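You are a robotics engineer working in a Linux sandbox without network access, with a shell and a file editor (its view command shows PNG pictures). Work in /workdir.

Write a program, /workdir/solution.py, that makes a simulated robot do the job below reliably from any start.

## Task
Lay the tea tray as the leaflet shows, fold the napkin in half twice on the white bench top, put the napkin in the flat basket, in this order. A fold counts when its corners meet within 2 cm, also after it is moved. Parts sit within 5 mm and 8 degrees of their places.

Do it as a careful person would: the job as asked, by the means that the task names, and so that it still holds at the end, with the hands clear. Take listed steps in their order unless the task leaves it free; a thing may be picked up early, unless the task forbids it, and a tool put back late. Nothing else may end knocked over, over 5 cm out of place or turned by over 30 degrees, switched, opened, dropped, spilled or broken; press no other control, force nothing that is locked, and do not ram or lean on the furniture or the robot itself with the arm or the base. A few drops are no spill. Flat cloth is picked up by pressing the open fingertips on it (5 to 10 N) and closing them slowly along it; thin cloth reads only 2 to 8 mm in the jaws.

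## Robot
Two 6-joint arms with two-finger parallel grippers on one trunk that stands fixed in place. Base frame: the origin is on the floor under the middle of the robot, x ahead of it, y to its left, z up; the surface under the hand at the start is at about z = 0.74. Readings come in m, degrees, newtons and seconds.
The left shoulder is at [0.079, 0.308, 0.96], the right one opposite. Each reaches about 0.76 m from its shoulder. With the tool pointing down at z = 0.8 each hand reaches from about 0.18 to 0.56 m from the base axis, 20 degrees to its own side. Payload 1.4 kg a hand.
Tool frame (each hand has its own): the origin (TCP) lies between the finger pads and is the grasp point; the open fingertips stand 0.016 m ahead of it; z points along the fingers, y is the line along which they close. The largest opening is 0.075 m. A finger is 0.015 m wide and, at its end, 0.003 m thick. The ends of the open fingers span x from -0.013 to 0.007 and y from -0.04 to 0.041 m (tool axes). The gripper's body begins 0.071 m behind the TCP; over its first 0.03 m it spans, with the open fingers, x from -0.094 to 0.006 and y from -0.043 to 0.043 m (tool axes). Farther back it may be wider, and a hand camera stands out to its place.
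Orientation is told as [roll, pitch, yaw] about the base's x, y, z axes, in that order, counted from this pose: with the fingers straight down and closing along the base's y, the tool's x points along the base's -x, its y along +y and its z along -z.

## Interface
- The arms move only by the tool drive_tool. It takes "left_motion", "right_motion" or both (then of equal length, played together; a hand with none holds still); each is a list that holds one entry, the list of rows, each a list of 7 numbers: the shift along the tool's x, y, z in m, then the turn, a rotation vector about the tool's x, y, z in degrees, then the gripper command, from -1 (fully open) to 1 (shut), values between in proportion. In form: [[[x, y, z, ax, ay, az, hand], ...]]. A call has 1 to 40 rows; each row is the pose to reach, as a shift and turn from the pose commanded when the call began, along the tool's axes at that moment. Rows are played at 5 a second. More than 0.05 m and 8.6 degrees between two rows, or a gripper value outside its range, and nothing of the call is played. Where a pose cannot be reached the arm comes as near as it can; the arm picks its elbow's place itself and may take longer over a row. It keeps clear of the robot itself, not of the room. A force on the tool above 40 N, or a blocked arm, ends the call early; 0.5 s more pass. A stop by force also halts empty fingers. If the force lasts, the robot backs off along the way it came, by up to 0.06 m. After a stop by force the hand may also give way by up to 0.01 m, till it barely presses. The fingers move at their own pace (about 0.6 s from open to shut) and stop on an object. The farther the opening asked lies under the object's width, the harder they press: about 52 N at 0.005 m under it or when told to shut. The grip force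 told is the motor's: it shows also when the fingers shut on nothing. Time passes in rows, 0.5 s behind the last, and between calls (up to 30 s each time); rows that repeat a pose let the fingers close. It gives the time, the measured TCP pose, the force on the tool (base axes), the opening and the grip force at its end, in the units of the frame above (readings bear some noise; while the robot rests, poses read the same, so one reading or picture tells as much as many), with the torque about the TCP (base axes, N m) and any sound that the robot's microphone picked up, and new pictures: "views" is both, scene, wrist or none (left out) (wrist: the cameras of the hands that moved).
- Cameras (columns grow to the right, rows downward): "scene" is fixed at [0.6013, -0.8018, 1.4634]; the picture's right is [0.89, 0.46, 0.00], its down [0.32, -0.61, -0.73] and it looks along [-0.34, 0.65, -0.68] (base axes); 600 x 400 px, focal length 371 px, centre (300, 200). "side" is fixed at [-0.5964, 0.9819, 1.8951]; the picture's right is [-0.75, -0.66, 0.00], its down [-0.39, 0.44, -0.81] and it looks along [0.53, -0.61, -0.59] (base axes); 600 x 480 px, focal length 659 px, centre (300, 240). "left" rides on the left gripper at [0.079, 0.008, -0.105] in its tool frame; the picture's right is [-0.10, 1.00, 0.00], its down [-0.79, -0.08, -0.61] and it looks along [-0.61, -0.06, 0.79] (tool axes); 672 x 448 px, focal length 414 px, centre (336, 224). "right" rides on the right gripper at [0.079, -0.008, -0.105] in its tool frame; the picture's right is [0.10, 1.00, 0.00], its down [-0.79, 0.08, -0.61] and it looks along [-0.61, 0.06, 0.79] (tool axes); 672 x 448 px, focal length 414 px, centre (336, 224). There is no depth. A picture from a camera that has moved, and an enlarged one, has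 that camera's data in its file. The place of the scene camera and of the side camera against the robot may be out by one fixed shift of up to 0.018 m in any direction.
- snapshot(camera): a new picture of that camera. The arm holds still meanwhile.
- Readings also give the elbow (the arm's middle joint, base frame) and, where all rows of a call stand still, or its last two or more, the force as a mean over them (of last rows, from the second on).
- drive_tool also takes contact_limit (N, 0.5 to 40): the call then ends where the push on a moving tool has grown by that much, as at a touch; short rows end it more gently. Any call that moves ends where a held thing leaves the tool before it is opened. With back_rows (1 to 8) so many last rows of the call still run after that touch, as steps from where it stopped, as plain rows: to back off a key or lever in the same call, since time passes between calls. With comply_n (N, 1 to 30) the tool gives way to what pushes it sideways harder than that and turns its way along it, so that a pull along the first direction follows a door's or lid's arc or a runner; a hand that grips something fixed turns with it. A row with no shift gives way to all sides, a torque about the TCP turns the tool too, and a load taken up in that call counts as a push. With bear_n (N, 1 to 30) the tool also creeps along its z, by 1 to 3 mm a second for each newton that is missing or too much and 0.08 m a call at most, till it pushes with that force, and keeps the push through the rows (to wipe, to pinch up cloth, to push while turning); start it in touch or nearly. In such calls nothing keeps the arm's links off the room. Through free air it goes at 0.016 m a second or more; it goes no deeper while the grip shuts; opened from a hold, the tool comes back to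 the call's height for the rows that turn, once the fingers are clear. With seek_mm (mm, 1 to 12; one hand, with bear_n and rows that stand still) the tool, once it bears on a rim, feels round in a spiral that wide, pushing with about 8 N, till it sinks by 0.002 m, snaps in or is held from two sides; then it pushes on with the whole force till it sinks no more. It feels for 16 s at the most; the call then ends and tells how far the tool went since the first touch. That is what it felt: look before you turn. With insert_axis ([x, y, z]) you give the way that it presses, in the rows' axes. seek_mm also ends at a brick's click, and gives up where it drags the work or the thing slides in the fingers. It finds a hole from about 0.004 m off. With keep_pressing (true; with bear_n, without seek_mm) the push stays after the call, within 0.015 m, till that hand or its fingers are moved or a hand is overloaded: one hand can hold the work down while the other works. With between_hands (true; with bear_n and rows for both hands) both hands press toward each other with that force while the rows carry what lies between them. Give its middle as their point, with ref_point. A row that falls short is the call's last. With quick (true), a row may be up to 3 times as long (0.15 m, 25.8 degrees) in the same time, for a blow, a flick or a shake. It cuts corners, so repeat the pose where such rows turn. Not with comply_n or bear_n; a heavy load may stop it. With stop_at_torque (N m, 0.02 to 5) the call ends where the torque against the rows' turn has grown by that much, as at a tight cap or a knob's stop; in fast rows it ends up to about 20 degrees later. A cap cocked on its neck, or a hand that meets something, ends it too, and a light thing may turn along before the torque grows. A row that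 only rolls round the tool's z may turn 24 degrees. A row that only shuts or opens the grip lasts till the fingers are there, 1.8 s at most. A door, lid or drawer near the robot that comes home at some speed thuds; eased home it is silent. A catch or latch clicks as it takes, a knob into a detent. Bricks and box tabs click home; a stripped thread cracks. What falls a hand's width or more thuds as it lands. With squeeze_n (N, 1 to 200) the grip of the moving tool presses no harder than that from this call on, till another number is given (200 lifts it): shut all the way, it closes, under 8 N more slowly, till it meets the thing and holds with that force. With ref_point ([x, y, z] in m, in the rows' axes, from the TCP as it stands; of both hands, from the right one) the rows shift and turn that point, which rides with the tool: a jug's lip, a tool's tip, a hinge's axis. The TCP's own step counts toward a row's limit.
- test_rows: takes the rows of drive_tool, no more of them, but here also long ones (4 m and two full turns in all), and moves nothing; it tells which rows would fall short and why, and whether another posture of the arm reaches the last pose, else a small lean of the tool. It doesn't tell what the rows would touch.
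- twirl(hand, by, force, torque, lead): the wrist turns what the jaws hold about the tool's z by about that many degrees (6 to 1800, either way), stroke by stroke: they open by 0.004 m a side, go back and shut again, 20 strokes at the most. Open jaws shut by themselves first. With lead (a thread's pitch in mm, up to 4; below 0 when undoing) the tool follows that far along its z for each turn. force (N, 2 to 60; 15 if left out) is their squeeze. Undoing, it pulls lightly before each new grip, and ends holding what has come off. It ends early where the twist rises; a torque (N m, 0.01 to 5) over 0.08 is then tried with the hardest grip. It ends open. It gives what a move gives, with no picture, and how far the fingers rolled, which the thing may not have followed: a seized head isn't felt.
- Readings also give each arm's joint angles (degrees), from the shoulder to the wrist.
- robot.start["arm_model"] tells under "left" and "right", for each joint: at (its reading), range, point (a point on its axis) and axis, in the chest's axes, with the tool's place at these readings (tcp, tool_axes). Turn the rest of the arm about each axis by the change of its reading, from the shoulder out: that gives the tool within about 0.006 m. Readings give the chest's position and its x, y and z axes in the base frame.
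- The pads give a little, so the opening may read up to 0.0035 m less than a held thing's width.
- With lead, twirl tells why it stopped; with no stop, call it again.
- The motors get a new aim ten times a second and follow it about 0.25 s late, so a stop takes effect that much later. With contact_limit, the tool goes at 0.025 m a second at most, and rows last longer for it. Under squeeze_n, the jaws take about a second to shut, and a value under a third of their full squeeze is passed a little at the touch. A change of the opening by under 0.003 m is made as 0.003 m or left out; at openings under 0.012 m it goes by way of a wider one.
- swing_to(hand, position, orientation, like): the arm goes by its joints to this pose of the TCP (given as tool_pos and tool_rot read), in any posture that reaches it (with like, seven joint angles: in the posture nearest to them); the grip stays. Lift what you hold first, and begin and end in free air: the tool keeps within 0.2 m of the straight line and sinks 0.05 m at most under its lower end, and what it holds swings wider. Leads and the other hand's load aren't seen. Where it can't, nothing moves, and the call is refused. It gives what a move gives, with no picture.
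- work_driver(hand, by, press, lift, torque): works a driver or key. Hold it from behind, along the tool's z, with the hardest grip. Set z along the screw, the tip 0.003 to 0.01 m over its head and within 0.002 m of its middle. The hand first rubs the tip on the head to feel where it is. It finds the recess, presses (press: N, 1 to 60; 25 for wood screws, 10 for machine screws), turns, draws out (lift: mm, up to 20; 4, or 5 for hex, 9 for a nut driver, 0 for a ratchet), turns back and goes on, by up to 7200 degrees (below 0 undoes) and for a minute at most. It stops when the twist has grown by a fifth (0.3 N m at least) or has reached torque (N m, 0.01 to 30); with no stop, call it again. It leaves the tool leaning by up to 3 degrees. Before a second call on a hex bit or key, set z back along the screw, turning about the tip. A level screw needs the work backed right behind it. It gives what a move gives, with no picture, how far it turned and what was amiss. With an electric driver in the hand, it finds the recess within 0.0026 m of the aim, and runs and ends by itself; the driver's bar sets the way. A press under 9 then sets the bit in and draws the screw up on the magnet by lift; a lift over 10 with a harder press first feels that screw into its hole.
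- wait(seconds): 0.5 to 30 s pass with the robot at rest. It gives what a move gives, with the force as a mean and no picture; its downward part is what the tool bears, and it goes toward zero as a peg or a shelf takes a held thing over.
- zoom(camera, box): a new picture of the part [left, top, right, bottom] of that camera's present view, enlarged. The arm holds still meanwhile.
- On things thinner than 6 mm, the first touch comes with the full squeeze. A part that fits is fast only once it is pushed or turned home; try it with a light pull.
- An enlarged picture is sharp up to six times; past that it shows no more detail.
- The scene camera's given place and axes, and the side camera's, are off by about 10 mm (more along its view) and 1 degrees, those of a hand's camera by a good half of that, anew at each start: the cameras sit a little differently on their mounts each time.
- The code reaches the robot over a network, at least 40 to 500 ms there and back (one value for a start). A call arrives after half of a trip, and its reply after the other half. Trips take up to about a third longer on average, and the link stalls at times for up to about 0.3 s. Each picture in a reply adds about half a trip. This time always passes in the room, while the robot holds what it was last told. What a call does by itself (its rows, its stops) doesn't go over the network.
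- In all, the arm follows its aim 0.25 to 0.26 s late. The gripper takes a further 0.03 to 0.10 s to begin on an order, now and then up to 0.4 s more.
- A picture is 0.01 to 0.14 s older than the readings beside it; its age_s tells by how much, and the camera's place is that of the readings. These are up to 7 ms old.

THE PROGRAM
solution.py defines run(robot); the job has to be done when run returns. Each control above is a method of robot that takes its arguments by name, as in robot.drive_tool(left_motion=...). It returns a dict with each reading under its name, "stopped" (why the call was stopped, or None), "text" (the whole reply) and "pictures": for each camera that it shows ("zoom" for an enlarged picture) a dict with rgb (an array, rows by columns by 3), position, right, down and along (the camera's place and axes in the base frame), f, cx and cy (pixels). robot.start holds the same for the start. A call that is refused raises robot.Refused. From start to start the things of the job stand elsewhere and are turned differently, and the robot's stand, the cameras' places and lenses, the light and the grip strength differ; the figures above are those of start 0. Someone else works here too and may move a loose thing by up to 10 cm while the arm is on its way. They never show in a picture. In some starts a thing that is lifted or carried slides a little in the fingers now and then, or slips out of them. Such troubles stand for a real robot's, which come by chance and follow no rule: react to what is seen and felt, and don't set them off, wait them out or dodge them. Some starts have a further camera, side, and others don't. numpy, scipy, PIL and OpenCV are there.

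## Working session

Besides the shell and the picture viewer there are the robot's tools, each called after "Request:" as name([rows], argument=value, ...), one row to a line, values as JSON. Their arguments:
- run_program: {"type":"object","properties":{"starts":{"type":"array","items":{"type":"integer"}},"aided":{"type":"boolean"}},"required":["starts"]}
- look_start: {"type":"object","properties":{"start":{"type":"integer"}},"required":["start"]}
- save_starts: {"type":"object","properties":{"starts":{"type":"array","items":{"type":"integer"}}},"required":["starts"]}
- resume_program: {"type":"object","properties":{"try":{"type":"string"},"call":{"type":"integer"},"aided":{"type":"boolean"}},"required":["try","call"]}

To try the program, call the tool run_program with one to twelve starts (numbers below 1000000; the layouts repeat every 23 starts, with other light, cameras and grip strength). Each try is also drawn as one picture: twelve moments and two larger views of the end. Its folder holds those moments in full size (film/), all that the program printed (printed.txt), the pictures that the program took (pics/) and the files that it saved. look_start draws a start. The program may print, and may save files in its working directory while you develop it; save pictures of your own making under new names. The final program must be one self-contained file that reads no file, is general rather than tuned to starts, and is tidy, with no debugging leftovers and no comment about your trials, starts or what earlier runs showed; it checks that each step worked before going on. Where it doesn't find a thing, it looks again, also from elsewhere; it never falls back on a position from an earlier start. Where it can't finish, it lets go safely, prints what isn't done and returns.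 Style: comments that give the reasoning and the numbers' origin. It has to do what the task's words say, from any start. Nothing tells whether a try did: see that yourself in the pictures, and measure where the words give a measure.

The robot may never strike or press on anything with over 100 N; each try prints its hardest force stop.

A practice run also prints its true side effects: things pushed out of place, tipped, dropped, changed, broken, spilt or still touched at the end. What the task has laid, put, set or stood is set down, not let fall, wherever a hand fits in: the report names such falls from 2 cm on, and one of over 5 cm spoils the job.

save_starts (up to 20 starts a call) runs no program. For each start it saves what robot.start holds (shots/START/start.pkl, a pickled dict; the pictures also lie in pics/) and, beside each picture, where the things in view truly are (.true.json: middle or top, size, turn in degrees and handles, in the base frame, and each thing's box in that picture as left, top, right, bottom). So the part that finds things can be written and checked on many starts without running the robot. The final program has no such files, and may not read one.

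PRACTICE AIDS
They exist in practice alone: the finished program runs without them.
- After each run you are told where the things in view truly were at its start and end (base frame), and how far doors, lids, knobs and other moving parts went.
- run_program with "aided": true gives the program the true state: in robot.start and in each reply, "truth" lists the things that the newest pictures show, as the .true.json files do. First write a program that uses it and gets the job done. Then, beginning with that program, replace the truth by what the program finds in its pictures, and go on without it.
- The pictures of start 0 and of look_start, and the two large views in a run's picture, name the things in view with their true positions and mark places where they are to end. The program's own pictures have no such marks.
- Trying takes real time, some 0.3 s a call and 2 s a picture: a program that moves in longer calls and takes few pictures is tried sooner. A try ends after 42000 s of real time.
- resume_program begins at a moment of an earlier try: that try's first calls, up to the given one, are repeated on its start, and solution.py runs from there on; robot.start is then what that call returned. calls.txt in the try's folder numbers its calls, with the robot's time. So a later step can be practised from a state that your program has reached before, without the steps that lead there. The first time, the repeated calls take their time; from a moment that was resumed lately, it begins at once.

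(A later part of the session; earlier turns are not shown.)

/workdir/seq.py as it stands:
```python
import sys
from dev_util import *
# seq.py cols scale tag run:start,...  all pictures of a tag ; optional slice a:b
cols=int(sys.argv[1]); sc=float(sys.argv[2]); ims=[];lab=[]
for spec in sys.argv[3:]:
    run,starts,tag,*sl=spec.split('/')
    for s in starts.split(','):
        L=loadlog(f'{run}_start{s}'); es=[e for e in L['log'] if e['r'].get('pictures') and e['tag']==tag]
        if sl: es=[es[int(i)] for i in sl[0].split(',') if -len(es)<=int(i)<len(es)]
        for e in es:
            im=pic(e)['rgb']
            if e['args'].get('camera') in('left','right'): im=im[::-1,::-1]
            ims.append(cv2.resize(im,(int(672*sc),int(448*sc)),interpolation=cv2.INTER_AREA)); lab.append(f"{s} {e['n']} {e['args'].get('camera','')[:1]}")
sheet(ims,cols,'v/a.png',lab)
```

```bash
cd /workdir && cat src/50_room.py src/80_napkin.py exp/nap.py exp/devlog.py mk.sh build.sh
```

```text
# ---------------------------------------------------------------- keeping clear

def finger_balls():
    """Balls (x, y, z, radius) that fill one finger, in the tool frame with y from its inner face."""
    balls = []
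    for z in (0.014, 0.008, 0.001, -0.008, -0.019, -0.032, -0.047, -0.062):
        radius = np.interp(z, [-0.07, -0.051, -0.013, 0.016], [0.026, 0.021, 0.007, 0.003]) / 2
        far = np.interp(z, [-0.065, -0.033, 0.001, 0.016], [-0.09, -0.048, -0.018, -0.0054])
        count = int((0.006 - far) / max(2.5 * radius, 0.008)) + 1
        balls += [(x, radius, z, radius) for x in np.linspace(far + radius, 0.006 - radius, count)]
    return np.array(balls)


FINGER_BALLS = finger_balls()
OPEN_FINGERS = np.vstack([(FINGER_BALLS + [0, FULL_GAP / 2, 0, 0]) * [1, side, 1, 1] for side in (1, -1)])
# The gripper's body, the wrist behind it (0.044 off the TCP) and the camera's rod, with some room to spare.
HAND_BALLS = np.array([(x, y, -0.09, 0.022) for x in (-0.076, -0.044, -0.012) for y in (-0.028, 0, 0.028)]
                      + [(-0.044, 0, z, 0.04) for z in (-0.125, -0.16, -0.2)]
                      + [(x, 0, -0.116, 0.012) for x in (0.005, 0.025, 0.045, 0.065)])
# The slab that carries the shoulders, as the robot's own reach test bounds it.
SLAB_FRONT, SLAB_TOP, SLAB_HALF = 0.15, 0.85, 0.52
# From the camera toward the middle of what the fingers leave free of its picture (tool axes).
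SIGHT_LINE = np.array([-0.454, 0.0, 0.891])
RISES = (0, 0.008, 0.016, 0.028, 0.042, 0.06, 0.085, 0.12, 0.16)


def arm_balls(arm, q, gap):
    """Balls that fill the arm from its elbow on: (centres, radii), the fingers' first."""
    place, axes, joints = arm.true_chain(q)
    finger = FINGER_BALLS + [0, gap / 2, 0, 0]
    camera = np.r_[arm.mount - 0.009 * arm.mount_axes[:, 2], 0.017]
    hand = np.vstack([finger, finger * [1, -1, 1, 1], HAND_BALLS, camera])
    motor = joints[5] + 0.065 * unit(np.cross(np.cross(axes[:, 2], joints[4] - joints[5]), axes[:, 2])) + 0.03 * -axes[:, 2]
    links = np.vstack([motor, np.linspace(joints[3], joints[2], 6), np.linspace(joints[2], joints[1], 6)[1:4]])
    return np.vstack([place + hand[:, :3] @ axes.T, links]), np.r_[hand[:, 3], np.full(len(links), 0.045)]


def rim_points(landmark, half, top):
    """Points along the top of a landmark's rectangular rim."""
    t = np.linspace(-1, 1, 60)
    square = np.vstack([np.c_[t, 0 * t + side][:, ::way] for side in (-1, 1) for way in (-1, 1)])
    return np.c_[landmark.place[:2] + square * half @ landmark.axes[:2, :2].T, np.full(len(square), top)]


class Room:
    """What is known to stand on the bench, and the ways round it."""

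    def __init__(self, body):
        self.body, self.parts = body, []
        self.tray = self.basket = None
        self.leaflet = Leaflet([0.63, 0.0, BENCH], 0.0, 1.0)
        self.unknown = 0.08        # up to this height anything may stand, till the parts are found
        self.label_known = False   # whether the tin's turn has been read off an edge of its label

    def others(self, part):
        return [other for other in self.parts if other is not part]

    def note_label(self, tin, view, others=()):
        self.label_known |= read_label(tin, view, others, guess=not self.label_known)

    def gauge(self, arm, near=(), alone=False):
        """A function that tells the least distance of the arm (posture, opening) from everything.

        The parts in `near` are being worked on and may come 8 mm closer. `alone` leaves the other arm out.
        """
        things = [part.at(part.kind.shape.skin) for part in self.parts if part not in near and part is not arm.load]
        things += [rim_points(thing, half, top) for thing, half, top
                   in ((self.tray, TRAY_HALF, TRAY_RIM), (self.basket, BASKET_HALF, BASKET_RIM)) if thing]
        trees = [(cKDTree(np.vstack(points)), allowance) for points, allowance
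                 in ((things, 0.0), ([part.at(part.kind.shape.skin) for part in near], 0.008)) if points]
        other = self.body.other(arm)
        other_centres, other_radii = arm_balls(other, other.goal, other.jaws)
        fingers, ground = 2 * len(FINGER_BALLS), BENCH + self.unknown
        load = arm.load and arm.held[0] + arm.load.kind.shape.skin[::3] @ arm.held[1].T

        def clearance(q, gap):
            centres, radii = arm_balls(arm, q, gap)
            distances = [] if alone else [(cdist(centres, other_centres) - radii[:, None] - other_radii).min() - 0.01]
            centres, radii = centres[:-3], radii[:-3]
            distances += [(centres[fingers:, 2] - radii[fingers:]).min() - ground, centres[:, 2].min() - ground + 0.012]
            if load is not None:
                place, axes = arm.pose(q)
                centres, radii = np.vstack([centres, place + load @ axes.T]), np.r_[radii, np.zeros(len(load))]
            for gaps in (from_trunk(centres), self.leaflet.distance(centres),
                         *(tree.query(centres, distance_upper_bound=0.1)[0] + more for tree, more in trees)):
                distances.append((gaps - radii).min())
            # The robot refuses to bring the camera or the open fingers near its trunk, and goes by its readings in that.
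            place, axes = arm.chain(q)[:2]
            guarded = np.vstack([OPEN_FINGERS, np.r_[MOUNTS[arm.side][0], 0.006]])
            return min(*distances, (from_trunk(place + guarded[:, :3] @ axes.T) - guarded[:, 3]).min() - 0.02)
        return clearance

    def route(self, arm, goal, gap, near=()):
        """Postures from where the arm is to `goal` that keep clear, or None.

        A part may slip from the fingers, so it stays upright and as low as it can: each 25 mm
        above its lower end counts as much as going the way once more.
        """
        clearance = self.gauge(arm, near)
        ends = [(arm.pose(q)[0], clearance(q, gap) - 0.002) for q in (arm.goal, goal)]

        def clear(q):
            # 15 mm all round, or what the two ends leave while the hand is near them.
            return q is not None and clearance(q, gap) > min(
                0.015, *(space + 0.1 * apart(arm.pose(q)[0], end) for end, space in ends))
        best, least = None, np.inf
        for bow in (0, 0.04, -0.04, 0.08, -0.08, 0.13, -0.13, 0.2, -0.2):
            stations = sweep(arm, arm.goal, goal, bow)
            places = np.array([place for place, _, _ in stations])
            steps = np.linalg.norm(np.gradient(places, axis=0), axis=1) + 1e-3
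            rises, cost = [], steps.sum()
            for step, (place, axes, seed) in zip(steps, stations):
                if cost < least:
                    rises.append(next((rise for rise in RISES if clear(drawn_in(arm, place + rise * UP, axes, seed))), np.inf))
                    cost += step * rises[-1] / (0.025 if arm.load else 0.2)
            if cost < least:
                track = over_rises(arm, stations, rises, goal)
                if track and all(map(clear, track)):
                    best, least = track, cost
        return best

    def follow(self, arm, track, step=0.04, gap=None, **options):
        """Move through postures in free air."""
        if not self.body.play({arm: paced(arm, track, step)}, None if gap is None else {arm: gap}, **options):
            self.body.renew_aim(arm)
            raise Trouble(f'the {arm.side} arm was stopped on its way')

    def go(self, arm, goal, gap=FULL_GAP, near=()):
        """Take the empty hand to a posture; False if there is no clear way."""
        track = self.route(arm, goal, max(gap, arm.jaws), near)
        if track:
            self.follow(arm, track, gap=gap)
        return bool(track)

    def park(self, arm):
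        """Take the hand up and out to its own side."""
        goal = arm.solve(np.array([0.22, 0.55 * arm.sign, 1.02]), hand_axes(0.9 * arm.sign, 0.3))
        if abs(goal - arm.goal).max() > 0.2 and not self.go(arm, goal):
            raise Trouble(f'no way to take the {arm.side} arm aside')

    def peer(self, arm, spot, yaw, tilt, distance):
        """A picture of a spot, from as near to this direction (degrees) and distance as can be, or None."""
        clearance = self.gauge(arm)
        options = product((0, 15, -15, 35, -35), (0, 8, -8, 16, 26, 36), (1, 0.88, 1.12, 0.76, 1.3))
        for swing, lean, share in sorted(options, key=lambda o: abs(o[0]) / 2 + abs(o[1]) + 60 * abs(o[2] - 1)):
            axes = hand_axes(rad(yaw + swing), rad(tilt + lean))
            goal = arm.solve(spot - axes @ (share * distance * SIGHT_LINE + arm.mount), axes)
            try:
                if goal is not None and goal[2] > EASY_ELBOW and clearance(goal, FULL_GAP) > 0.02 and self.go(arm, goal):
                    return self.body.look(arm)
            except Trouble:
                break
        return None


def from_trunk(points):
    """Distance of points from the slab and the two shoulder posts on it."""
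    x, y, z = points.T
    beyond = np.maximum(np.c_[x - SLAB_FRONT, abs(y) - SLAB_HALF, z - SLAB_TOP], 0)
    return np.minimum(np.linalg.norm(beyond, axis=1), np.maximum(np.hypot(x - 0.06, abs(y) - 0.3) - 0.06, z - 1.02))


def drawn_in(arm, place, axes, seed):
    """The posture for a pose; where reach runs out, the hand draws back toward the shoulder. None if that fails."""
    there = arm.pose(seed)
    if np.allclose(there[0], place, atol=1e-4) and np.allclose(there[1], axes, atol=1e-3):
        return seed
    back = -flat(arm.bearing(place)[0])
    postures = (arm.solve(place + by * back, axes, seed) for by in (0, 0.008, 0.02, 0.04, 0.07, 0.11))
    return next((q for q in postures if q is not None and q[2] > min(seed[2], EASY_ELBOW) - 0.03), None)


def lifted(arm, q, z):
    """Postures that raise the TCP to a height, as far as it will go."""
    (place, axes), track = arm.pose(q), [q]
    for height in np.linspace(place[2], z, int((z - place[2]) / 0.015) + 2)[1:] if z > place[2] + 0.002 else ():
        higher = drawn_in(arm, at_height(place, height), axes, track[-1])
        track += [] if higher is None else [higher]
    return track


def sweep(arm, start, end, bow):
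    """Stations (place, axes, posture near it) on the joints' way, bowed aside in a half ellipse that deep."""
    p, far = arm.pose(start)[0], arm.pose(end)[0]
    aside = flat(heading(far - p) + np.pi / 2)
    count = int(max((np.linalg.norm(far - p) + 2 * abs(bow)) / 0.02, abs(end - start).max() / 0.12)) + 3
    stations = []
    for angle in np.linspace(0, np.pi, count):
        q = start + (end - start) * (angle / np.pi + (1 - np.cos(angle)) / 2) / 2
        place, axes = arm.pose(q)
        if arm.load:
            place, axes = at_height(place, min(p[2], far[2])), turn(np.cross(axes @ arm.held[1][:, 2], UP)) @ axes
        stations.append((place + bow * np.sin(angle) * aside, axes, q))
    return stations


def over_rises(arm, stations, rises, goal):
    """A track, in steps of 0.06 rad at most, that passes each station and its neighbours that high up, or None."""
    index = np.arange(len(rises))
    heights = np.array([place[2] for place, _, _ in stations]) + rises
    heights[[0, -1]] = np.maximum(heights[[0, -1]], [arm.pose(q)[0][2] for q in (arm.goal, goal)])
    if arm.load or max(rises) > 0:
        heights = (heights - 0.025 * np.maximum(abs(index - index[:, None]) - 1, 0)).max(axis=1)
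    corners = [drawn_in(arm, at_height(place, z), axes, seed) for (place, axes, seed), z in zip(stations, heights)]
    if any(q is None for q in corners):
        return None
    return filled(lifted(arm, arm.goal, heights[0]) + corners[1:-1] + lifted(arm, goal, heights[-1])[::-1], 0.06)


# ---------------------------------------------------------------- the napkin

NAPKIN = Kind('napkin', None, [((0.14, 0.8), (-0.1, 0.035))], None)
NAPKIN_SIDE = 0.304
LAYER = 0.002
CLOTH_STEP = 0.002
CLOTH_GRID = grid_over([0.13, -0.62], [0.76, 0.42], CLOTH_STEP)


class Cloth:
    """The napkin's outline as seen from above, pieced together from pictures."""

    def __init__(self, room, views, level=BENCH + LAYER):
        views = [view.without(room.parts) for view in views]
        red = sum(view.from_above(tint_of(view, NAPKIN), CLOTH_GRID, level) for view in views)
        shown = sum(view.from_above(view.clear, CLOTH_GRID, level) for view in views)
        # The tray's wood is reddish too.
        off_tray = (abs(room.tray.local(np.insert(CLOTH_GRID, 2, BENCH, axis=-1))[..., :2]) > TRAY_HALF + 0.008).any(axis=-1)
        self.seen, red = shown > 0.9, red * off_tray / np.maximum(shown, 0.9)
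        # Closing by 14 mm takes out the white stripes.
        self.mask = cv2.morphologyEx((red > 0.5).astype(np.uint8), cv2.MORPH_CLOSE, np.ones((7, 7)))
        contour = max(cv2.findContours(self.mask, cv2.RETR_EXTERNAL, cv2.CHAIN_APPROX_NONE)[0], key=len, default=())
        if len(contour) < 60:
            raise Trouble('the napkin is not to be seen')
        columns, rows = contour[:, 0].T
        self.outline = np.insert(CLOTH_GRID[rows, columns], 2, BENCH, axis=1)
        self.sure = cv2.erode(self.seen.astype(np.uint8), np.ones((9, 9)))[rows, columns] > 0
        (x, y), _, degrees = cv2.minAreaRect(self.outline[:, :2].astype(np.float32))
        self.middle, self.axes = np.array([x, y, BENCH]), about_z(rad((degrees + 45) % 90 - 45))
        self.size = np.ptp(self.outline @ self.axes, axis=0)[:2]

    def farthest(self, direction):
        return self.outline[(self.outline @ direction).argmax()]

    def hem(self, point, outward):
        """Where the line through a point leaves the outline in this direction."""
        near = self.outline[abs((self.outline - point) @ np.cross(UP, outward)) < 0.007]
        reach = (near - point) @ outward
        return point + np.median(reach[reach > reach.max() - 0.008]) * outward

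    def middle_of_side(self, outward):
        """The point of a side that lies halfway between the two hems that meet it."""
        along = np.cross(UP, outward)
        ends = [self.hem(self.farthest(outward + way) - 0.018 * outward, way) for way in (along, -along)]
        return self.hem((ends[0] + ends[1]) / 2, outward)


def find_napkin(room, spot, level=BENCH + LAYER):
    """Look at the napkin, which lay about this spot, till all of its outline has been seen."""
    views = []
    for swing in (35, -20, 60, 0, -50, 30):
        arm = min(room.body.arms, key=lambda arm: arm.bearing(spot)[1])
        views += islice(looks_at(room, spot, [swing * -arm.sign], 0, 0.38), 1)
        with suppress(Trouble):
            cloth = Cloth(room, views, level) if views else None
            if cloth and cloth.sure.mean() > 0.97:
                return cloth
            spot = cloth.outline[~cloth.sure].mean(axis=0) if cloth else spot
    raise Trouble('the napkin is not to be seen whole')


class Pinch(namedtuple('Pinch', 'arm tips yaw side tilt roll')):
    """A hand at the cloth's hem, known by the middle of its fingertips.

    The cloth lies to the left (side 1) or right (-1) of the hand's yaw; `roll` lowers the outer finger.
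    """

    @property
    def inward(self):
        return flat(self.yaw + self.side * np.pi / 2)

    def shifted(self, by):
        return self._replace(tips=self.tips + by)

    def posture(self, seed=None):
        axes = turn(self.roll * np.cross(self.inward, UP)) @ hand_axes(self.yaw, self.tilt)
        return self.arm.solve(self.tips - FINGERTIP * axes[:, 2], axes, seed)


def pinch_at(arm, tips, inward, roll):
    side = min((1, -1), key=lambda side: abs(wrapped(heading(inward) - side * np.pi / 2 - arm.bearing(tips)[0])))
    return Pinch(arm, tips, heading(inward) - side * np.pi / 2, side, 0.0, roll)


def leaned(room, pinches, rolls=None, gap=0.0):
    """These pinches with the leans, nearest to their own, at which they are in easy reach and keep clear."""
    choices = []
    for pinch in pinches:
        clearance, found = room.gauge(pinch.arm, alone=True), []
        for tilt, roll in product(rad(np.arange(0, 41, 8)), [pinch.roll] if rolls is None else rolls):
            option = pinch._replace(tilt=tilt, roll=roll)
            q = option.posture()
            if q is not None and q[2] > EASY_ELBOW and clearance(q, gap) > 0.003:
                cost = np.hypot(tilt - pinch.tilt, roll - pinch.roll) + 0.5 * np.hypot(tilt, roll - 0.15)
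                found.append((cost + 4 * max(0, abs(q[5]) - 1.85), option, arm_balls(pinch.arm, q, gap)))
        choices.append(found)
    best, least = None, np.inf
    for pair in sorted(product(*choices), key=lambda pair: sum(choice[0] for choice in pair)):
        costs, options, balls = zip(*pair)
        if sum(costs) > least:
            break
        space = between(*balls) if len(balls) > 1 else 1.0
        if space > 0.012 and sum(costs) + 25 * max(0, 0.04 - space) < least:
            best, least = options, sum(costs) + 25 * max(0, 0.04 - space)
    if not best:
        raise Trouble('the hands do not reach the napkin there')
    return best


def between(one, other):
    """The least distance between two sets of balls."""
    return (cdist(one[0], other[0]) - one[1][:, None] - other[1]).min()


def move_pinches(room, stages, step=0.015, gaps=None, count=None, **options):
    """Move the hands together through stages, each a pinch for every hand; the first is where they are."""
    tracks = {pinch.arm: [pinch.arm.goal] for pinch in stages[0]}
    for before, after in zip(stages, stages[1:]):
        rows = count or 1 + int(max(max(np.linalg.norm(b.tips - a.tips) / step,
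                                        np.linalg.norm([b.yaw - a.yaw, b.tilt - a.tilt, b.roll - a.roll]) / rad(5))
                                    for a, b in zip(before, after)))
        for (a, b), t in product(zip(before, after), np.arange(1, rows + 1) / rows):
            pinch = Pinch(a.arm, *(x + t * (y - x) for x, y in zip(a[1:], b[1:])))
            tracks[a.arm].append(pinch.posture(tracks[a.arm][-1]))
            if tracks[a.arm][-1] is None:
                raise Trouble(f'the {a.arm.side} arm does not reach that far')
    return room.body.play({arm: track[1:] for arm, track in tracks.items()}, gaps, **options)


AIR_ROLLS = rad([-16, -6, 4, 14, 24])


def drape(room, pinches, marks):
    """Stages that take the line between the fingertips through marks: (its middle, its turn from now)."""
    middle = np.mean([pinch.tips for pinch in pinches], axis=0)
    stages, last = [tuple(pinches)], (middle, 0.0)
    for mark in marks:
        count = 1 + int(max(np.linalg.norm(mark[0] - last[0]) / 0.1, abs(mark[1] - last[1]) / 0.5))
        for t in np.arange(1, count + 1) / count:
            place, angle = (x + t * (y - x) for x, y in zip(last, mark))
            stages.append(leaned(room, [now._replace(tips=place + about_z(angle) @ (first.tips - middle), yaw=first.yaw + angle)
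                                        for first, now in zip(pinches, stages[-1])], AIR_ROLLS))
        last = mark
    return stages
import os,re
def setup(robot):
    n=re.search(r'start(\d+)',os.getcwd()).group(1)
    if 'arm_model' not in robot.start or 'scene' not in robot.start.get('pictures',{}):
        first=pickle.load(open(f'/workdir/runs/{FIRST_RUN}_start{n}/log.pkl','rb'))['start']
        now={**first,**robot.start,'pictures':first['pictures']}; robot=LOG[0]=Logged(robot); robot.start=robot.last=now; things=first['truth']
        B=Body(type('R',(),{'start':first})); B.robot=robot
        for a in B.arms: a.read(now); a.jaws=a.gap
    else:
        robot=LOG[0]=Logged(robot); B=Body(robot); things=robot.start['truth']
    room=Room(B); c=CALS[n]
    for a in B.arms:
        o,sh,m,r=map(np.array,c[a.side]); a.offset,a.shift,a.mount,a.mount_axes=o,sh,m,turn(r); B.renew_aim(a)
    room.tray,room.basket=Tray(*c['marks'][0]),Basket(*c['marks'][1]); room.unknown=0; room.leaflet=Leaflet([.69,0,BENCH],0.,1.)
    K={'small cup':CUP,'tea tin':TIN,'tea strainer':STRAINER,'teapot lid':LID,'clay teapot':TEAPOT}
    for t in things:
        if t['name'] in K:
            p=at_height(t['centre'],BENCH); R=about_z(rad(t['yaw']))
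            room.parts.append(Part(K[t['name']],p-R@[.022,.0145,0]*(t['name']=='clay teapot'),R))
    return robot,room,n
FIRST_RUN='031'
def nap(robot,label=''):
    for t in robot.last.get('truth',[]):
        if t['name']=='napkin':
            C=np.array(t['own_corners']); d=lambda i,j:((C[i]-C[j])*1e3@about_z(getattr(nap,'ang',0.))).round().astype(int)[:2].tolist()
            if label: trace('NAP',label,'top %d'%((t['top_z']-BENCH)*1e3),'open',t['lies_open'],'x',d(3,0),d(2,1),'y',d(0,1),d(3,2),'max %d'%(cdist(C,C).max()*1e3),'z',((C[:,2]-BENCH)*1e3).round().astype(int))
            return C
def shot(robot,at,half=55):
    p=robot.start['pictures']['scene']; l=np.array([p['right'],p['down'],p['along']])@(at-p['position']); u=np.array([p['cx'],p['cy']])+p['f']*l[:2]/l[2]
    robot.zoom(camera='scene',box=[int(u[0]-1.5*half),int(u[1]-half),int(u[0]+1.5*half),int(u[1]+half)])
import pickle, time
class Logged:
    """dev only: records every call"""
    def __init__(s,robot):
        s.__dict__.update(r=robot,start=robot.start,Refused=robot.Refused,log=[],tag='',last=robot.start,truth={})
    def __getattr__(s,n):
        f=getattr(s.r,n)
        def call(**k):
            r=f(**k)
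            if 'clock' in r: s.last=r
            rec={a:b for a,b in r.items() if a!='pictures'}
            rec['pictures']={c:dict({a:b for a,b in p.items() if a!='rgb'},png=cv2.imencode('.png',np.asarray(p['rgb']))[1]) for c,p in r.get('pictures',{}).items()}
            s.log.append(dict(n=len(s.log)+1,call=n,args=k,tag=s.tag,r=rec))
            return r
        return call
    def extra(s): return [l for l in s.last['text'].split('\n') if not l.startswith(('left_','right_','chest','clock','left joints','right joints'))]
    def save(s,**k): pickle.dump(dict(start=s.start,log=s.log,**k),open('log.pkl','wb'))
LOG=[None]
def trace(*a):
    r=LOG[0]; print(len(r.log) if r else '',*[np.array2string(x,precision=3,suppress_small=True,separator=',').replace(' ','') if isinstance(x,np.ndarray) else x for x in a],file=TRACE)
    if r and a[0] in('HOP',): r.tag=a[1]
import sys,io
TRACE=open('trace.txt','w',buffering=1)

def save_room(robot,room):
    robot.save(cal={a.side:(a.offset,a.shift,a.mount,a.mount_axes) for a in room.body.arms},marks=[t and (*t.place[:2],t.yaw) for t in (room.tray,room.basket)])
#!/bin/sh
cd /workdir; cat src/*.py exp/devlog.py exp/cals.py exp/nap.py "$@" > solution.py
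#!/bin/bash
cd /workdir
if [ -z "$1" ]; then cat src/*.py > solution.py; else cat src/*.py exp/devlog.py "$@" > solution.py; fi
cat src/*.py > lib.py
python3 -c "import ast;ast.parse(open('solution.py').read())"; date
```

```bash
cd /workdir && python3 seq.py 4 0.6 037/108,104,106,8/enter 037/108,104,106,8/apexB 037/108,104,106,8/midB 037/108,104,106,8/lowB; cat t45.py | head -40; cat dry.py; cat dr.sh
```

```text
import sys,os,time; from fake import *
exec(open('solution.py').read().replace("open('trace.txt','w',buffering=1)","None")); trace=lambda *a:None
def laid_room(n,cal='100'):
    st=load(n); T=truth(n)
    class B: pass
    B.arms=B.left,B.right=Arm(st,'left'),Arm(st,'right'); B.other=lambda a: B.arms[a is B.left]
    for a in B.arms:
        o,sh,m,r=map(np.array,CALS[cal][a.side]); a.offset,a.shift,a.mount,a.mount_axes=o,sh,m,turn(r)
    room=Room(B); room.unknown=0; room.leaflet=Leaflet([.72,0,BENCH],0.,1.); N={t['name']:t for t in T}
    room.tray,room.basket=(K(*N[k]['centre'][:2],rad(N[k]['yaw'])) for K,k in((Tray,'tea tray'),(Basket,'flat basket')))
    for kind,xy in((TEAPOT,(-.045,.035)),(TIN,(.075,.05)),(CUP,(-.075,-.058)),(CUP,(0,-.058)),(CUP,(.075,-.058))):
        room.parts.append(Part(kind,at_height(room.tray.place+room.tray.axes@[*xy,0],TRAY_FLOOR),room.tray.axes))
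    return room,np.array(N['napkin']['own_corners'])
if __name__=='__main__':
  for n in map(int,sys.argv[1].split(',')):
    room,C=laid_room(n); c=C.mean(0); print(n,c.round(2))
    for al in (40,50,60,75) if c[1]<.02 else (-40,-50,-60,-75):
      print(' al',al,' y',(c[1]+np.arange(.08,-.1,-.02)).round(2))
      for x in (.45,.425,.40):
        s=''
        for y in c[1]+np.arange(.08,-.1,-.02):
            m,a=np.array([x,y,BENCH]),rad(al)
            if free_room(room,m,a,np.array([.08,.152]),min(.235,c[0]-.16))<.005: s+='    #  '; continue
            s+='   '+'.2'[all(plan(room,[end_mark(m,a,i)],.056,.045,112) for i in(.015,.04))]+''.join('.+-'[d*bool(plan(room,[lay_marks(m,a,d)[i] for i in(-1,0)]+[(at_height(c,BENCH+.001),0.,(0,))],.122,0.))] for d in(1,-1))+' '
        print('  ',x,s)
# dry run with a crude cloth stand-in: dry.py 100,101 [v]
exec(open('t44.py').read().split("S={}")[0]); S={}
def trace(*a):
    if a[0]=='FIRST': S['s']=G['Strip'](a[1],a[2]); S['f']=1
    if a[0]=='fin': S['h']=1
    if a[0]=='SECOND': S['shift']=a[1]/1e3
    if a[0]=='rel': S['n']=1
    if a[0]=='down': S['p']=S['s'].at(.092-S['shift'],.075,0)
    if verbose or a[0] in('FIRST','SECOND','CARRY','GAVE UP') or 'Traceback' in str(a[0]): print(*[np.round(x,2) if isinstance(x,(float,np.ndarray)) else x for x in a],end=' | ')
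G['Body']=FB; G['shot']=lambda *a:None; G['picture']=lambda *a:None; G['save_room']=lambda r,room: print(' rows',room.body.n,'apart',round(room.body.worst,3),'%.0fs'%(time.time()-t0))
nap0=G['nap']
def fake_nap(robot,label=''):
    C=nap0(robot,'').copy()
    if 'f' in S: s=S['s']; C=np.array([s.at(.152*k,.075,0) for k in (1,-1,-1,1)])
    if 'h' in S: H=G['ROOM'][0].body.left; C[[0,3]]=H.tips()+H.pose()[1]@[-.025,0,-.01]; C[1:3]=S['s'].at(.092-S['shift'],.07,0)
    if 'p' in S: C[:]=S['p']
    return C
G['nap']=fake_nap
for n in (sys.argv[1].split(',')):
    class R: start=dict(load(int(n)%23),truth=truth(int(n)%23)); Refused=Exception; wait=lambda **k:dict(R.start,pictures={})
    G['trace']=trace; S.clear(); G['os'].getcwd=lambda:'start'+n; print(n,end=' '); t0=time.time(); G['run'](R); sys.stdout.flush()
#!/bin/bash
(timeout ${T:-400} python3 dry.py $1 > /tmp/d1 2>&1 &  timeout ${T:-400} python3 dry.py $2 > /tmp/d2 2>&1; wait); cat /tmp/d1 /tmp/d2 | cut -c1-330
```

View /workdir/v/a.png

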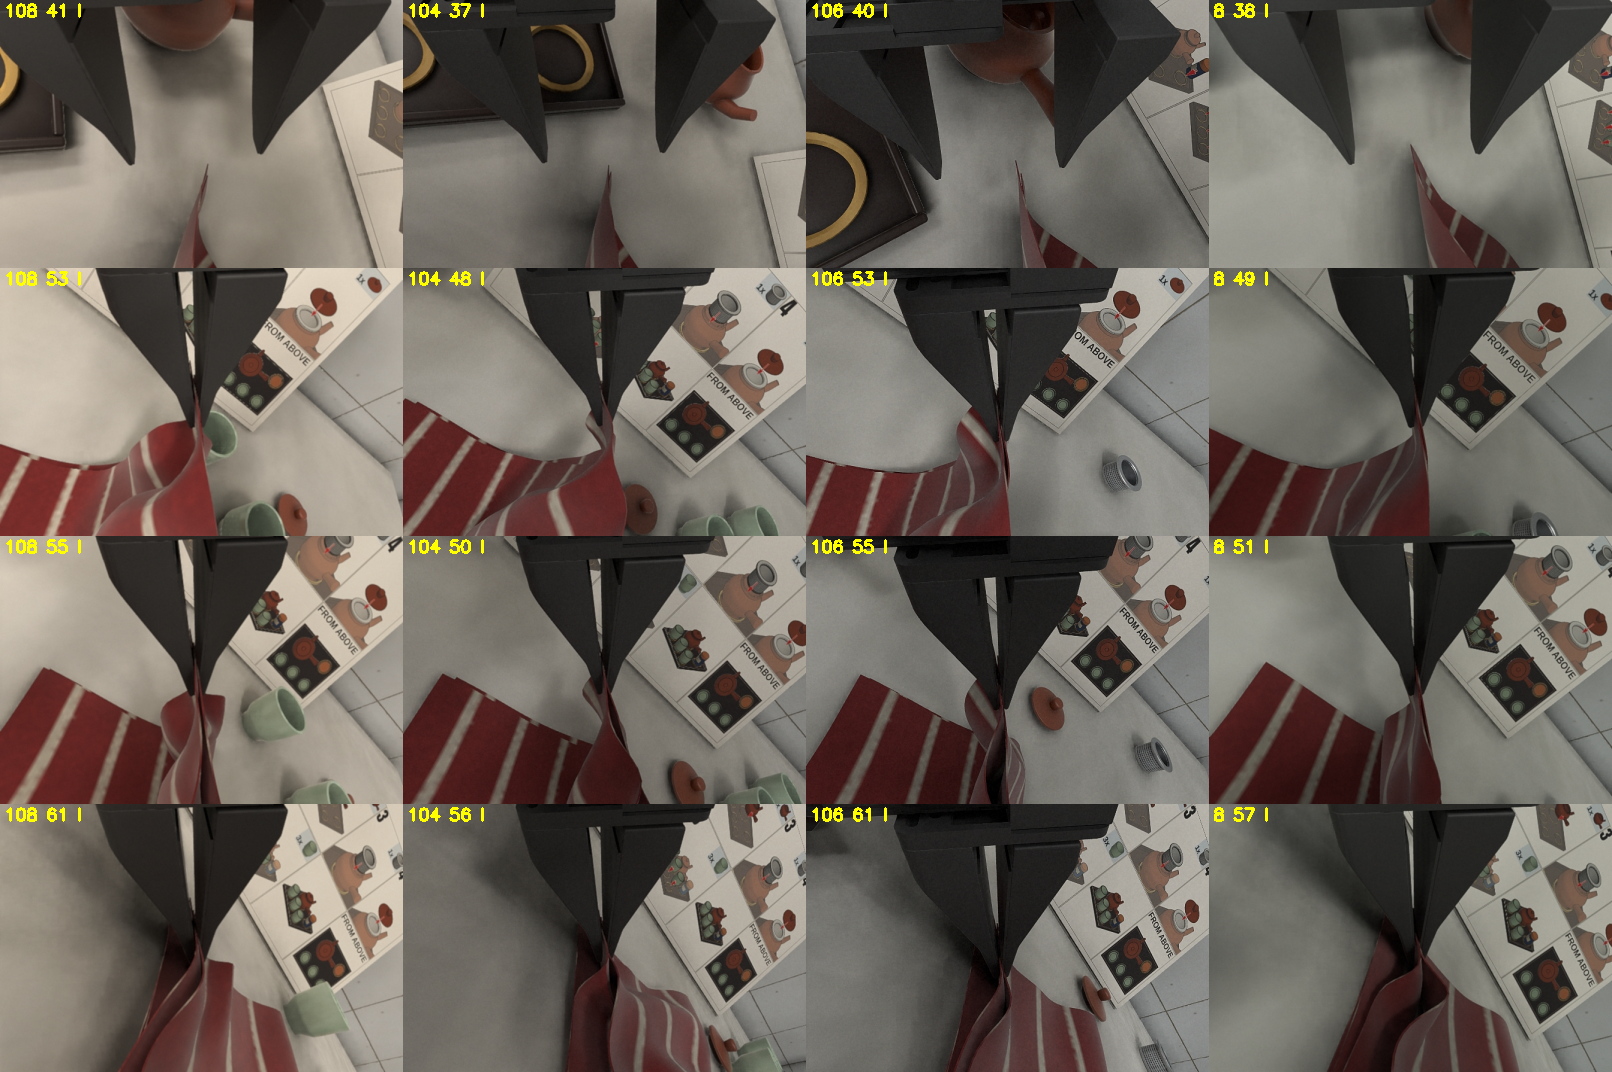

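```bash
cd /workdir && sed -n 1,113p src/60_survey.py && grep -n "class Basket" -A32 src/35_calibrate.py && grep -n "BASKET\|TRAY_" src/35_calibrate.py | head -20 && cat t44.py fake.py
```

```text
# ---------------------------------------------------------------- the survey

WORK_AREA = (0.19, -0.80), (0.86, 0.74)
# Looks over the left half of the bench, mirrored for the right: spot (x, y), yaw, tilt, distance.
# The first four cover it; the others see it from elsewhere.
OVERVIEW = [(0.32, 0.33, 0, 0, 0.38), (0.52, 0.50, 10, 12, 0.40), (0.54, 0.16, -10, 12, 0.40), (0.66, 0.34, 0, 22, 0.42),
            (0.36, 0.14, -40, 5, 0.38), (0.36, 0.54, 40, 5, 0.38), (0.58, 0.26, -45, 18, 0.40),
            (0.58, 0.46, 45, 18, 0.40), (0.62, 0.02, -20, 25, 0.40), (0.66, 0.62, 25, 25, 0.42)]
# Looks at a landmark (yaw, tilt, distance) that turn the wrist's three joints enough to tell their errors apart.
ROUND_LOOKS = [(0, 0, 0.34), (70, 0, 0.33), (-70, 0, 0.33), (40, 12, 0.35), (-40, 12, 0.35), (100, 10, 0.33),
               (-100, 10, 0.33)]
SIDE_LOOKS = [(45, 15, 0.42), (80, 20, 0.45), (110, 20, 0.45)]


def overview(room, arm, looks):
    views = (room.peer(arm, np.array([x, arm.sign * y, BENCH]), arm.sign * yaw, tilt, distance)
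             for x, y, yaw, tilt, distance in looks)
    return [view for view in views if view]


def looks_everywhere(room, looks):
    views = []
    for arm in room.body.arms:
        room.park(room.body.other(arm))
        views += overview(room, arm, looks)
    return views


def looks_at(room, spot, swings, tilt, distance):
    """Pictures of a spot by the nearer hand, from these directions off its straight way there, each when asked for."""
    arm = min(room.body.arms, key=lambda arm: arm.bearing(spot)[1])
    room.park(room.body.other(arm))
    ahead = np.degrees(arm.bearing(spot)[0])
    yield from filter(None, (room.peer(arm, spot, ahead + swing, tilt, distance) for swing in swings))


def sightings_of(landmark, views):
    """What these views tell of a landmark that is known only roughly, if they show enough of it."""
    found = []
    for view in views:
        score, seen = landmark.search(view, np.degrees(landmark.yaw) + np.arange(-15, 16, 5))
        try:
            if score > 0.45:
                found.append(seen.sight(view)._replace(landmark=landmark))
        except Trouble:
            pass
    return found


def calibrate(room, arm, kind):
    """Find the landmark on an arm's side of the bench and calibrate the arm by it; gives it and the views taken."""
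    room.park(room.body.other(arm))
    views = []
    for looks in (OVERVIEW[:4], OVERVIEW[4:]):
        views += overview(room, arm, looks)
        score, landmark = max((kind.search(view) for view in views), key=lambda match: match[0])
        if score > 0.62:
            break
    if score < 0.5:
        raise Trouble(f'the {kind.__name__.lower()} is not to be seen')
    close = [view for view in (room.peer(arm, landmark.place, *look) for look in ROUND_LOOKS) if view]
    # The tray ties the second arm into the first one's frame.
    across_bench = [view for view in (room.peer(arm, room.tray.place, *look) for look in SIDE_LOOKS if room.tray) if view]
    views += close + across_bench
    find_mount(arm, views)
    for view in views:
        view.recalibrate()
    sightings = sightings_of(landmark, close) + sightings_of(room.tray, across_bench)
    while len(sightings) >= 3:
        misfits = fit_arm(arm, sightings, [landmark])
        if misfits.max() < 3:
            for view in views:
                view.recalibrate()
            return landmark, views
        del sightings[misfits.argmax()]
    raise Trouble(f'the {arm.side} arm could not be calibrated')


def find_parts(room, views):
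    """Find the seven parts, looking again from elsewhere if one is not seen twice over."""
    for looks in (OVERVIEW[4:], OVERVIEW[:4], ()):
        # The teapot comes first, as bits of it look like its lid.
        parts = []
        for kind, count in ((TEAPOT, 1), (TIN, 1), (CUP, 3), (LID, 1), (STRAINER, 1)):
            parts += agreed_parts(kind, views, *WORK_AREA, BENCH, parts)[:count]
        if len(parts) == 7 and min(part.score for part in parts) > 0.55:
            break
        views = views + looks_everywhere(room, looks)
    if len(parts) < 7:
        raise Trouble('not all parts of the tea set are to be seen')
    room.parts, room.unknown = parts, 0.0
    tin = parts[1]
    for view in views:
        seek_label(room, tin, view)


def seek_label(room, tin, view):
    """Unless the tin's turn is known, learn what this view tells of it."""
    if view and not room.label_known and view.inside(view.pixels(tin.middle)):
        seen = tin.fitted(view, standing(TIN), room.others(tin))
        if seen.score > 0.7:
            room.note_label(seen, view, room.others(tin))
            tin.axes = seen.axes


def survey(room):
    """Calibrate both arms and find everything on the bench."""
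    room.tray, left_views = calibrate(room, room.body.left, Tray)
    room.basket, right_views = calibrate(room, room.body.right, Basket)
    room.leaflet = Leaflet.search(left_views + right_views)
    find_parts(room, left_views + right_views)


180:class Basket(Landmark):
181-    reaches = (22, 10, 5, 3)
182-
183-    @classmethod
184-    def search(cls, view, yaws=range(-45, 45, 5)):
185-        """Best match of a tan square in this view: (score up to 1, basket)."""
186-        grid = grid_over([0.0, -0.9], [0.8, 0.5], SEARCH_STEP)
187-        tan = view.from_above(ramp(goldness(view) / view.colour.max(axis=2), 0.12, 0.22), grid, BENCH + 0.016)
188-
189-        def score_for(local):
190-            out = abs(local).max(axis=-1) - BASKET_HALF
191-            return (tan, out < 0), (-0.7 * tan, (out > 0.008) & (out < 0.024))
192-        return cls.best_match(grid, yaws, (1.05,), score_for)
193-
194-    @staticmethod
195-    def rough_change(seen, leeway):
196-        return np.zeros(6)
197-
198-    @staticmethod
199-    def measure(seen, reach):
200-        """Find the outline of the overhanging rim; seen from outside, that is its lower edge, 4 mm down."""
201-        outward = np.repeat([flat(angle) for angle in np.arange(4) * np.pi / 2], 30, axis=0)
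202-        way = np.cross(UP, outward)
203-        points = outward * BASKET_HALF + way * np.tile(np.linspace(-0.08, 0.08, 30), 4)[:, None]
204-        points[:, 2] = BASKET_RIM - BENCH - 0.004 * (outward @ seen.place > BASKET_HALF)
205-        pixels, normals = seen.edge(points, way, outward)
206-        steps, places = across(pixels, normals, reach + 2)
207-        tan = sample(goldness(seen), places)
208-        beyond = np.maximum.accumulate(tan[:, ::-1], axis=1)[:, ::-1]
209-        at, drop = peak_of(np.where(beyond[:, 4:] < 0.6 * tan[:, :-4].max(axis=1, keepdims=True),
210-                                    tan[:, :-4] - tan[:, 4:], 0))
211-        good = (drop > 0.05) & seen.shows(places).all(axis=1)
212-        if (good.reshape(4, -1).sum(axis=1) >= 8).sum() < 3:
15:TRAY_FLOOR, TRAY_RIM = BENCH + 0.008, BENCH + 0.016
16:TRAY_HALF = np.array([0.12, 0.10])
17:BASKET_HALF, BASKET_FLOOR, BASKET_RIM = 0.0955, BENCH + 0.004, BENCH + 0.028
131:        return at_height(self.place + self.axes @ [*RINGS[index, :2], 0], TRAY_FLOOR)
145:                    (0.35 * dark - 0.8 * gold, (miss > 0.010) & (abs(local) < TRAY_HALF - 0.006).all(axis=-1)))
190:            out = abs(local).max(axis=-1) - BASKET_HALF
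203:        points = outward * BASKET_HALF + way * np.tile(np.linspace(-0.08, 0.08, 30), 4)[:, None]
204:        points[:, 2] = BASKET_RIM - BENCH - 0.004 * (outward @ seen.place > BASKET_HALF)
# dry run of the napkin experiment with a kinematic stand-in
import sys,os,time; from fake import *
src=open('solution.py').read().replace("open('trace.txt','w',buffering=1)","None")
G={}; exec(src,G); verbose=len(sys.argv)>2
class FB(G['Body']):
    def __init__(s,r): s.left,s.right=s.arms=G['Arm'](r.start,'left'),G['Arm'](r.start,'right'); s.n=0; s.worst=1
    def play(s,tracks,gaps=None,pushes=None,**o):
        n=len(next(iter(tracks.values()))); s.n+=n+3
        for a,t in tracks.items():
            rows=np.array(a.rows(t,np.broadcast_to((gaps or {}).get(a,a.jaws),n),np.broadcast_to((pushes or {}).get(a,0.),n))[0]); prev=np.zeros(7)
            for r in rows:
                if np.linalg.norm(r[:3]-prev[:3])>.05 or np.linalg.norm(turn_of(turn(rad(r[3:6]))@turn(rad(prev[3:6])).T))>rad(8.6): import traceback; print('BIGROW',[f.name+":"+str(f.lineno) for f in traceback.extract_stack()[1:-1]]); break
                prev=r
        for i in range(n):
            for a,t in tracks.items(): a.q=a.goal=np.array(t[i])
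            (c,r),(c2,r2)=(G['arm_balls'](a,a.q,.02) for a in s.arms); v=(cdist(c,c2)-r[:,None]-r2).min(); s.worst=min(s.worst,v)
            if v<0 and i==n-1: import traceback; print("CLASH",round(v,3),[f.name+":"+str(f.lineno) for f in traceback.extract_stack()[1:-1]])
        for a in tracks:
            a.force=np.array([0,0,np.ravel((pushes or {}).get(a,0.))[-1]])
            if gaps and a in gaps: a.jaws=np.ravel(gaps[a])[-1]; a.gap=max(a.jaws,.003)
        return True
    def look(s,arm): return arm.pose()
    def renew_aim(s,arm): pass
    def settle(s,*a,**k): pass
    def take(s,r): return r
S={}
def trace(*a):
    if a[0]=='FIRST': S['first']=a[1],rad(a[2]),a[3]
    if a[0]=='SECOND': S['H']=a[1]; S['sign']=1 if a[4]=='left' else -1; S['H']=a[1]+[.135,0,0]
    if verbose or a[0] in('FIRST','SECOND','THIRD','skip','GAVE UP') or 'Traceback' in str(a[0]): print(*a,end=' | ')
G['Body']=FB; G['trace']=trace; G['shot']=lambda *a:None; G['save_room']=lambda r,room: print(' rows',room.body.n,'arms apart',round(room.body.worst,3))
nap0=G['nap']
def fake_nap(robot,label=''):
    C=nap0(robot,'').copy()
    if os.environ.get('STRIP') and S.setdefault('n',[0]).append(0) is None and len(S['n'])>2: return np.array([.451,C[:,1].mean(),BENCH])+np.outer([1,-1,-1,1],[0,.152,0])
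    if 'H' in S: C=np.tile(S['H']+[0,.075*S['sign'],0],(4,1))
    elif 'first' in S: m,ang,d=S['first']; C=m-.074*d*flat(ang)+np.outer([1,-1,-1,1],flat(ang+np.pi/2))*.152
    return C
G['nap']=fake_nap
for n in (sys.argv[1].split(',')):
    class R: start=dict(load(int(n)%23),truth=truth(int(n)%23)); Refused=Exception; wait=lambda **k:dict(R.start,pictures={})
    G['trace']=trace; S.clear(); G['os'].getcwd=lambda:'start'+n; print(n,end=' '); t0=time.time(); G['run'](R); print('   %.0fs'%(time.time()-t0))
"""kinematic stand-in for the robot, to test planning offline"""
from dev_util import *
from lib import *
import time
class FakeBody(Body):
    def __init__(s,start):
        s.left,s.right=s.arms=Arm(start,'left'),Arm(start,'right'); s.n=0
    def play(s,tracks,gaps=None,**o):
        for a,t in tracks.items():
            s.n+=len(t); a.q=a.goal=np.array(t[-1]); 
            if gaps and a in gaps: a.jaws=a.gap=np.ravel(gaps[a])[-1]
        return True
    def look(s,arm): return arm.pose()
    def renew_aim(s,arm): pass
    def settle(s,*a,**k): pass
if __name__=='__main__':
  for n in (0,6,11,17):
    B=FakeBody(load(n)); room=Room(B); T={t['name']:t for t in truth(n)}; t0=time.time()
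    def sh(vs): print(' '.join('-' if v is None else '(%.2f %.2f %.2f|%d %d)'%(*v[0],np.degrees(heading(v[1][:,1]))-90,np.degrees(np.arccos(-v[1][2,2]))) for v in vs),B.n,round(time.time()-t0,1))
    for arm,nm in ((B.left,'tea tray'),(B.right,'flat basket')):
        room.park(B.other(arm))
        if n==0: sh(overview(room,arm,OVERVIEW))
        sh([room.peer(arm,np.array(T[nm]['centre']),*l) for l in ROUND_LOOKS])
    sh([room.peer(arm,np.array(T['tea tray']['centre']),*l) for l in SIDE_LOOKS])
```

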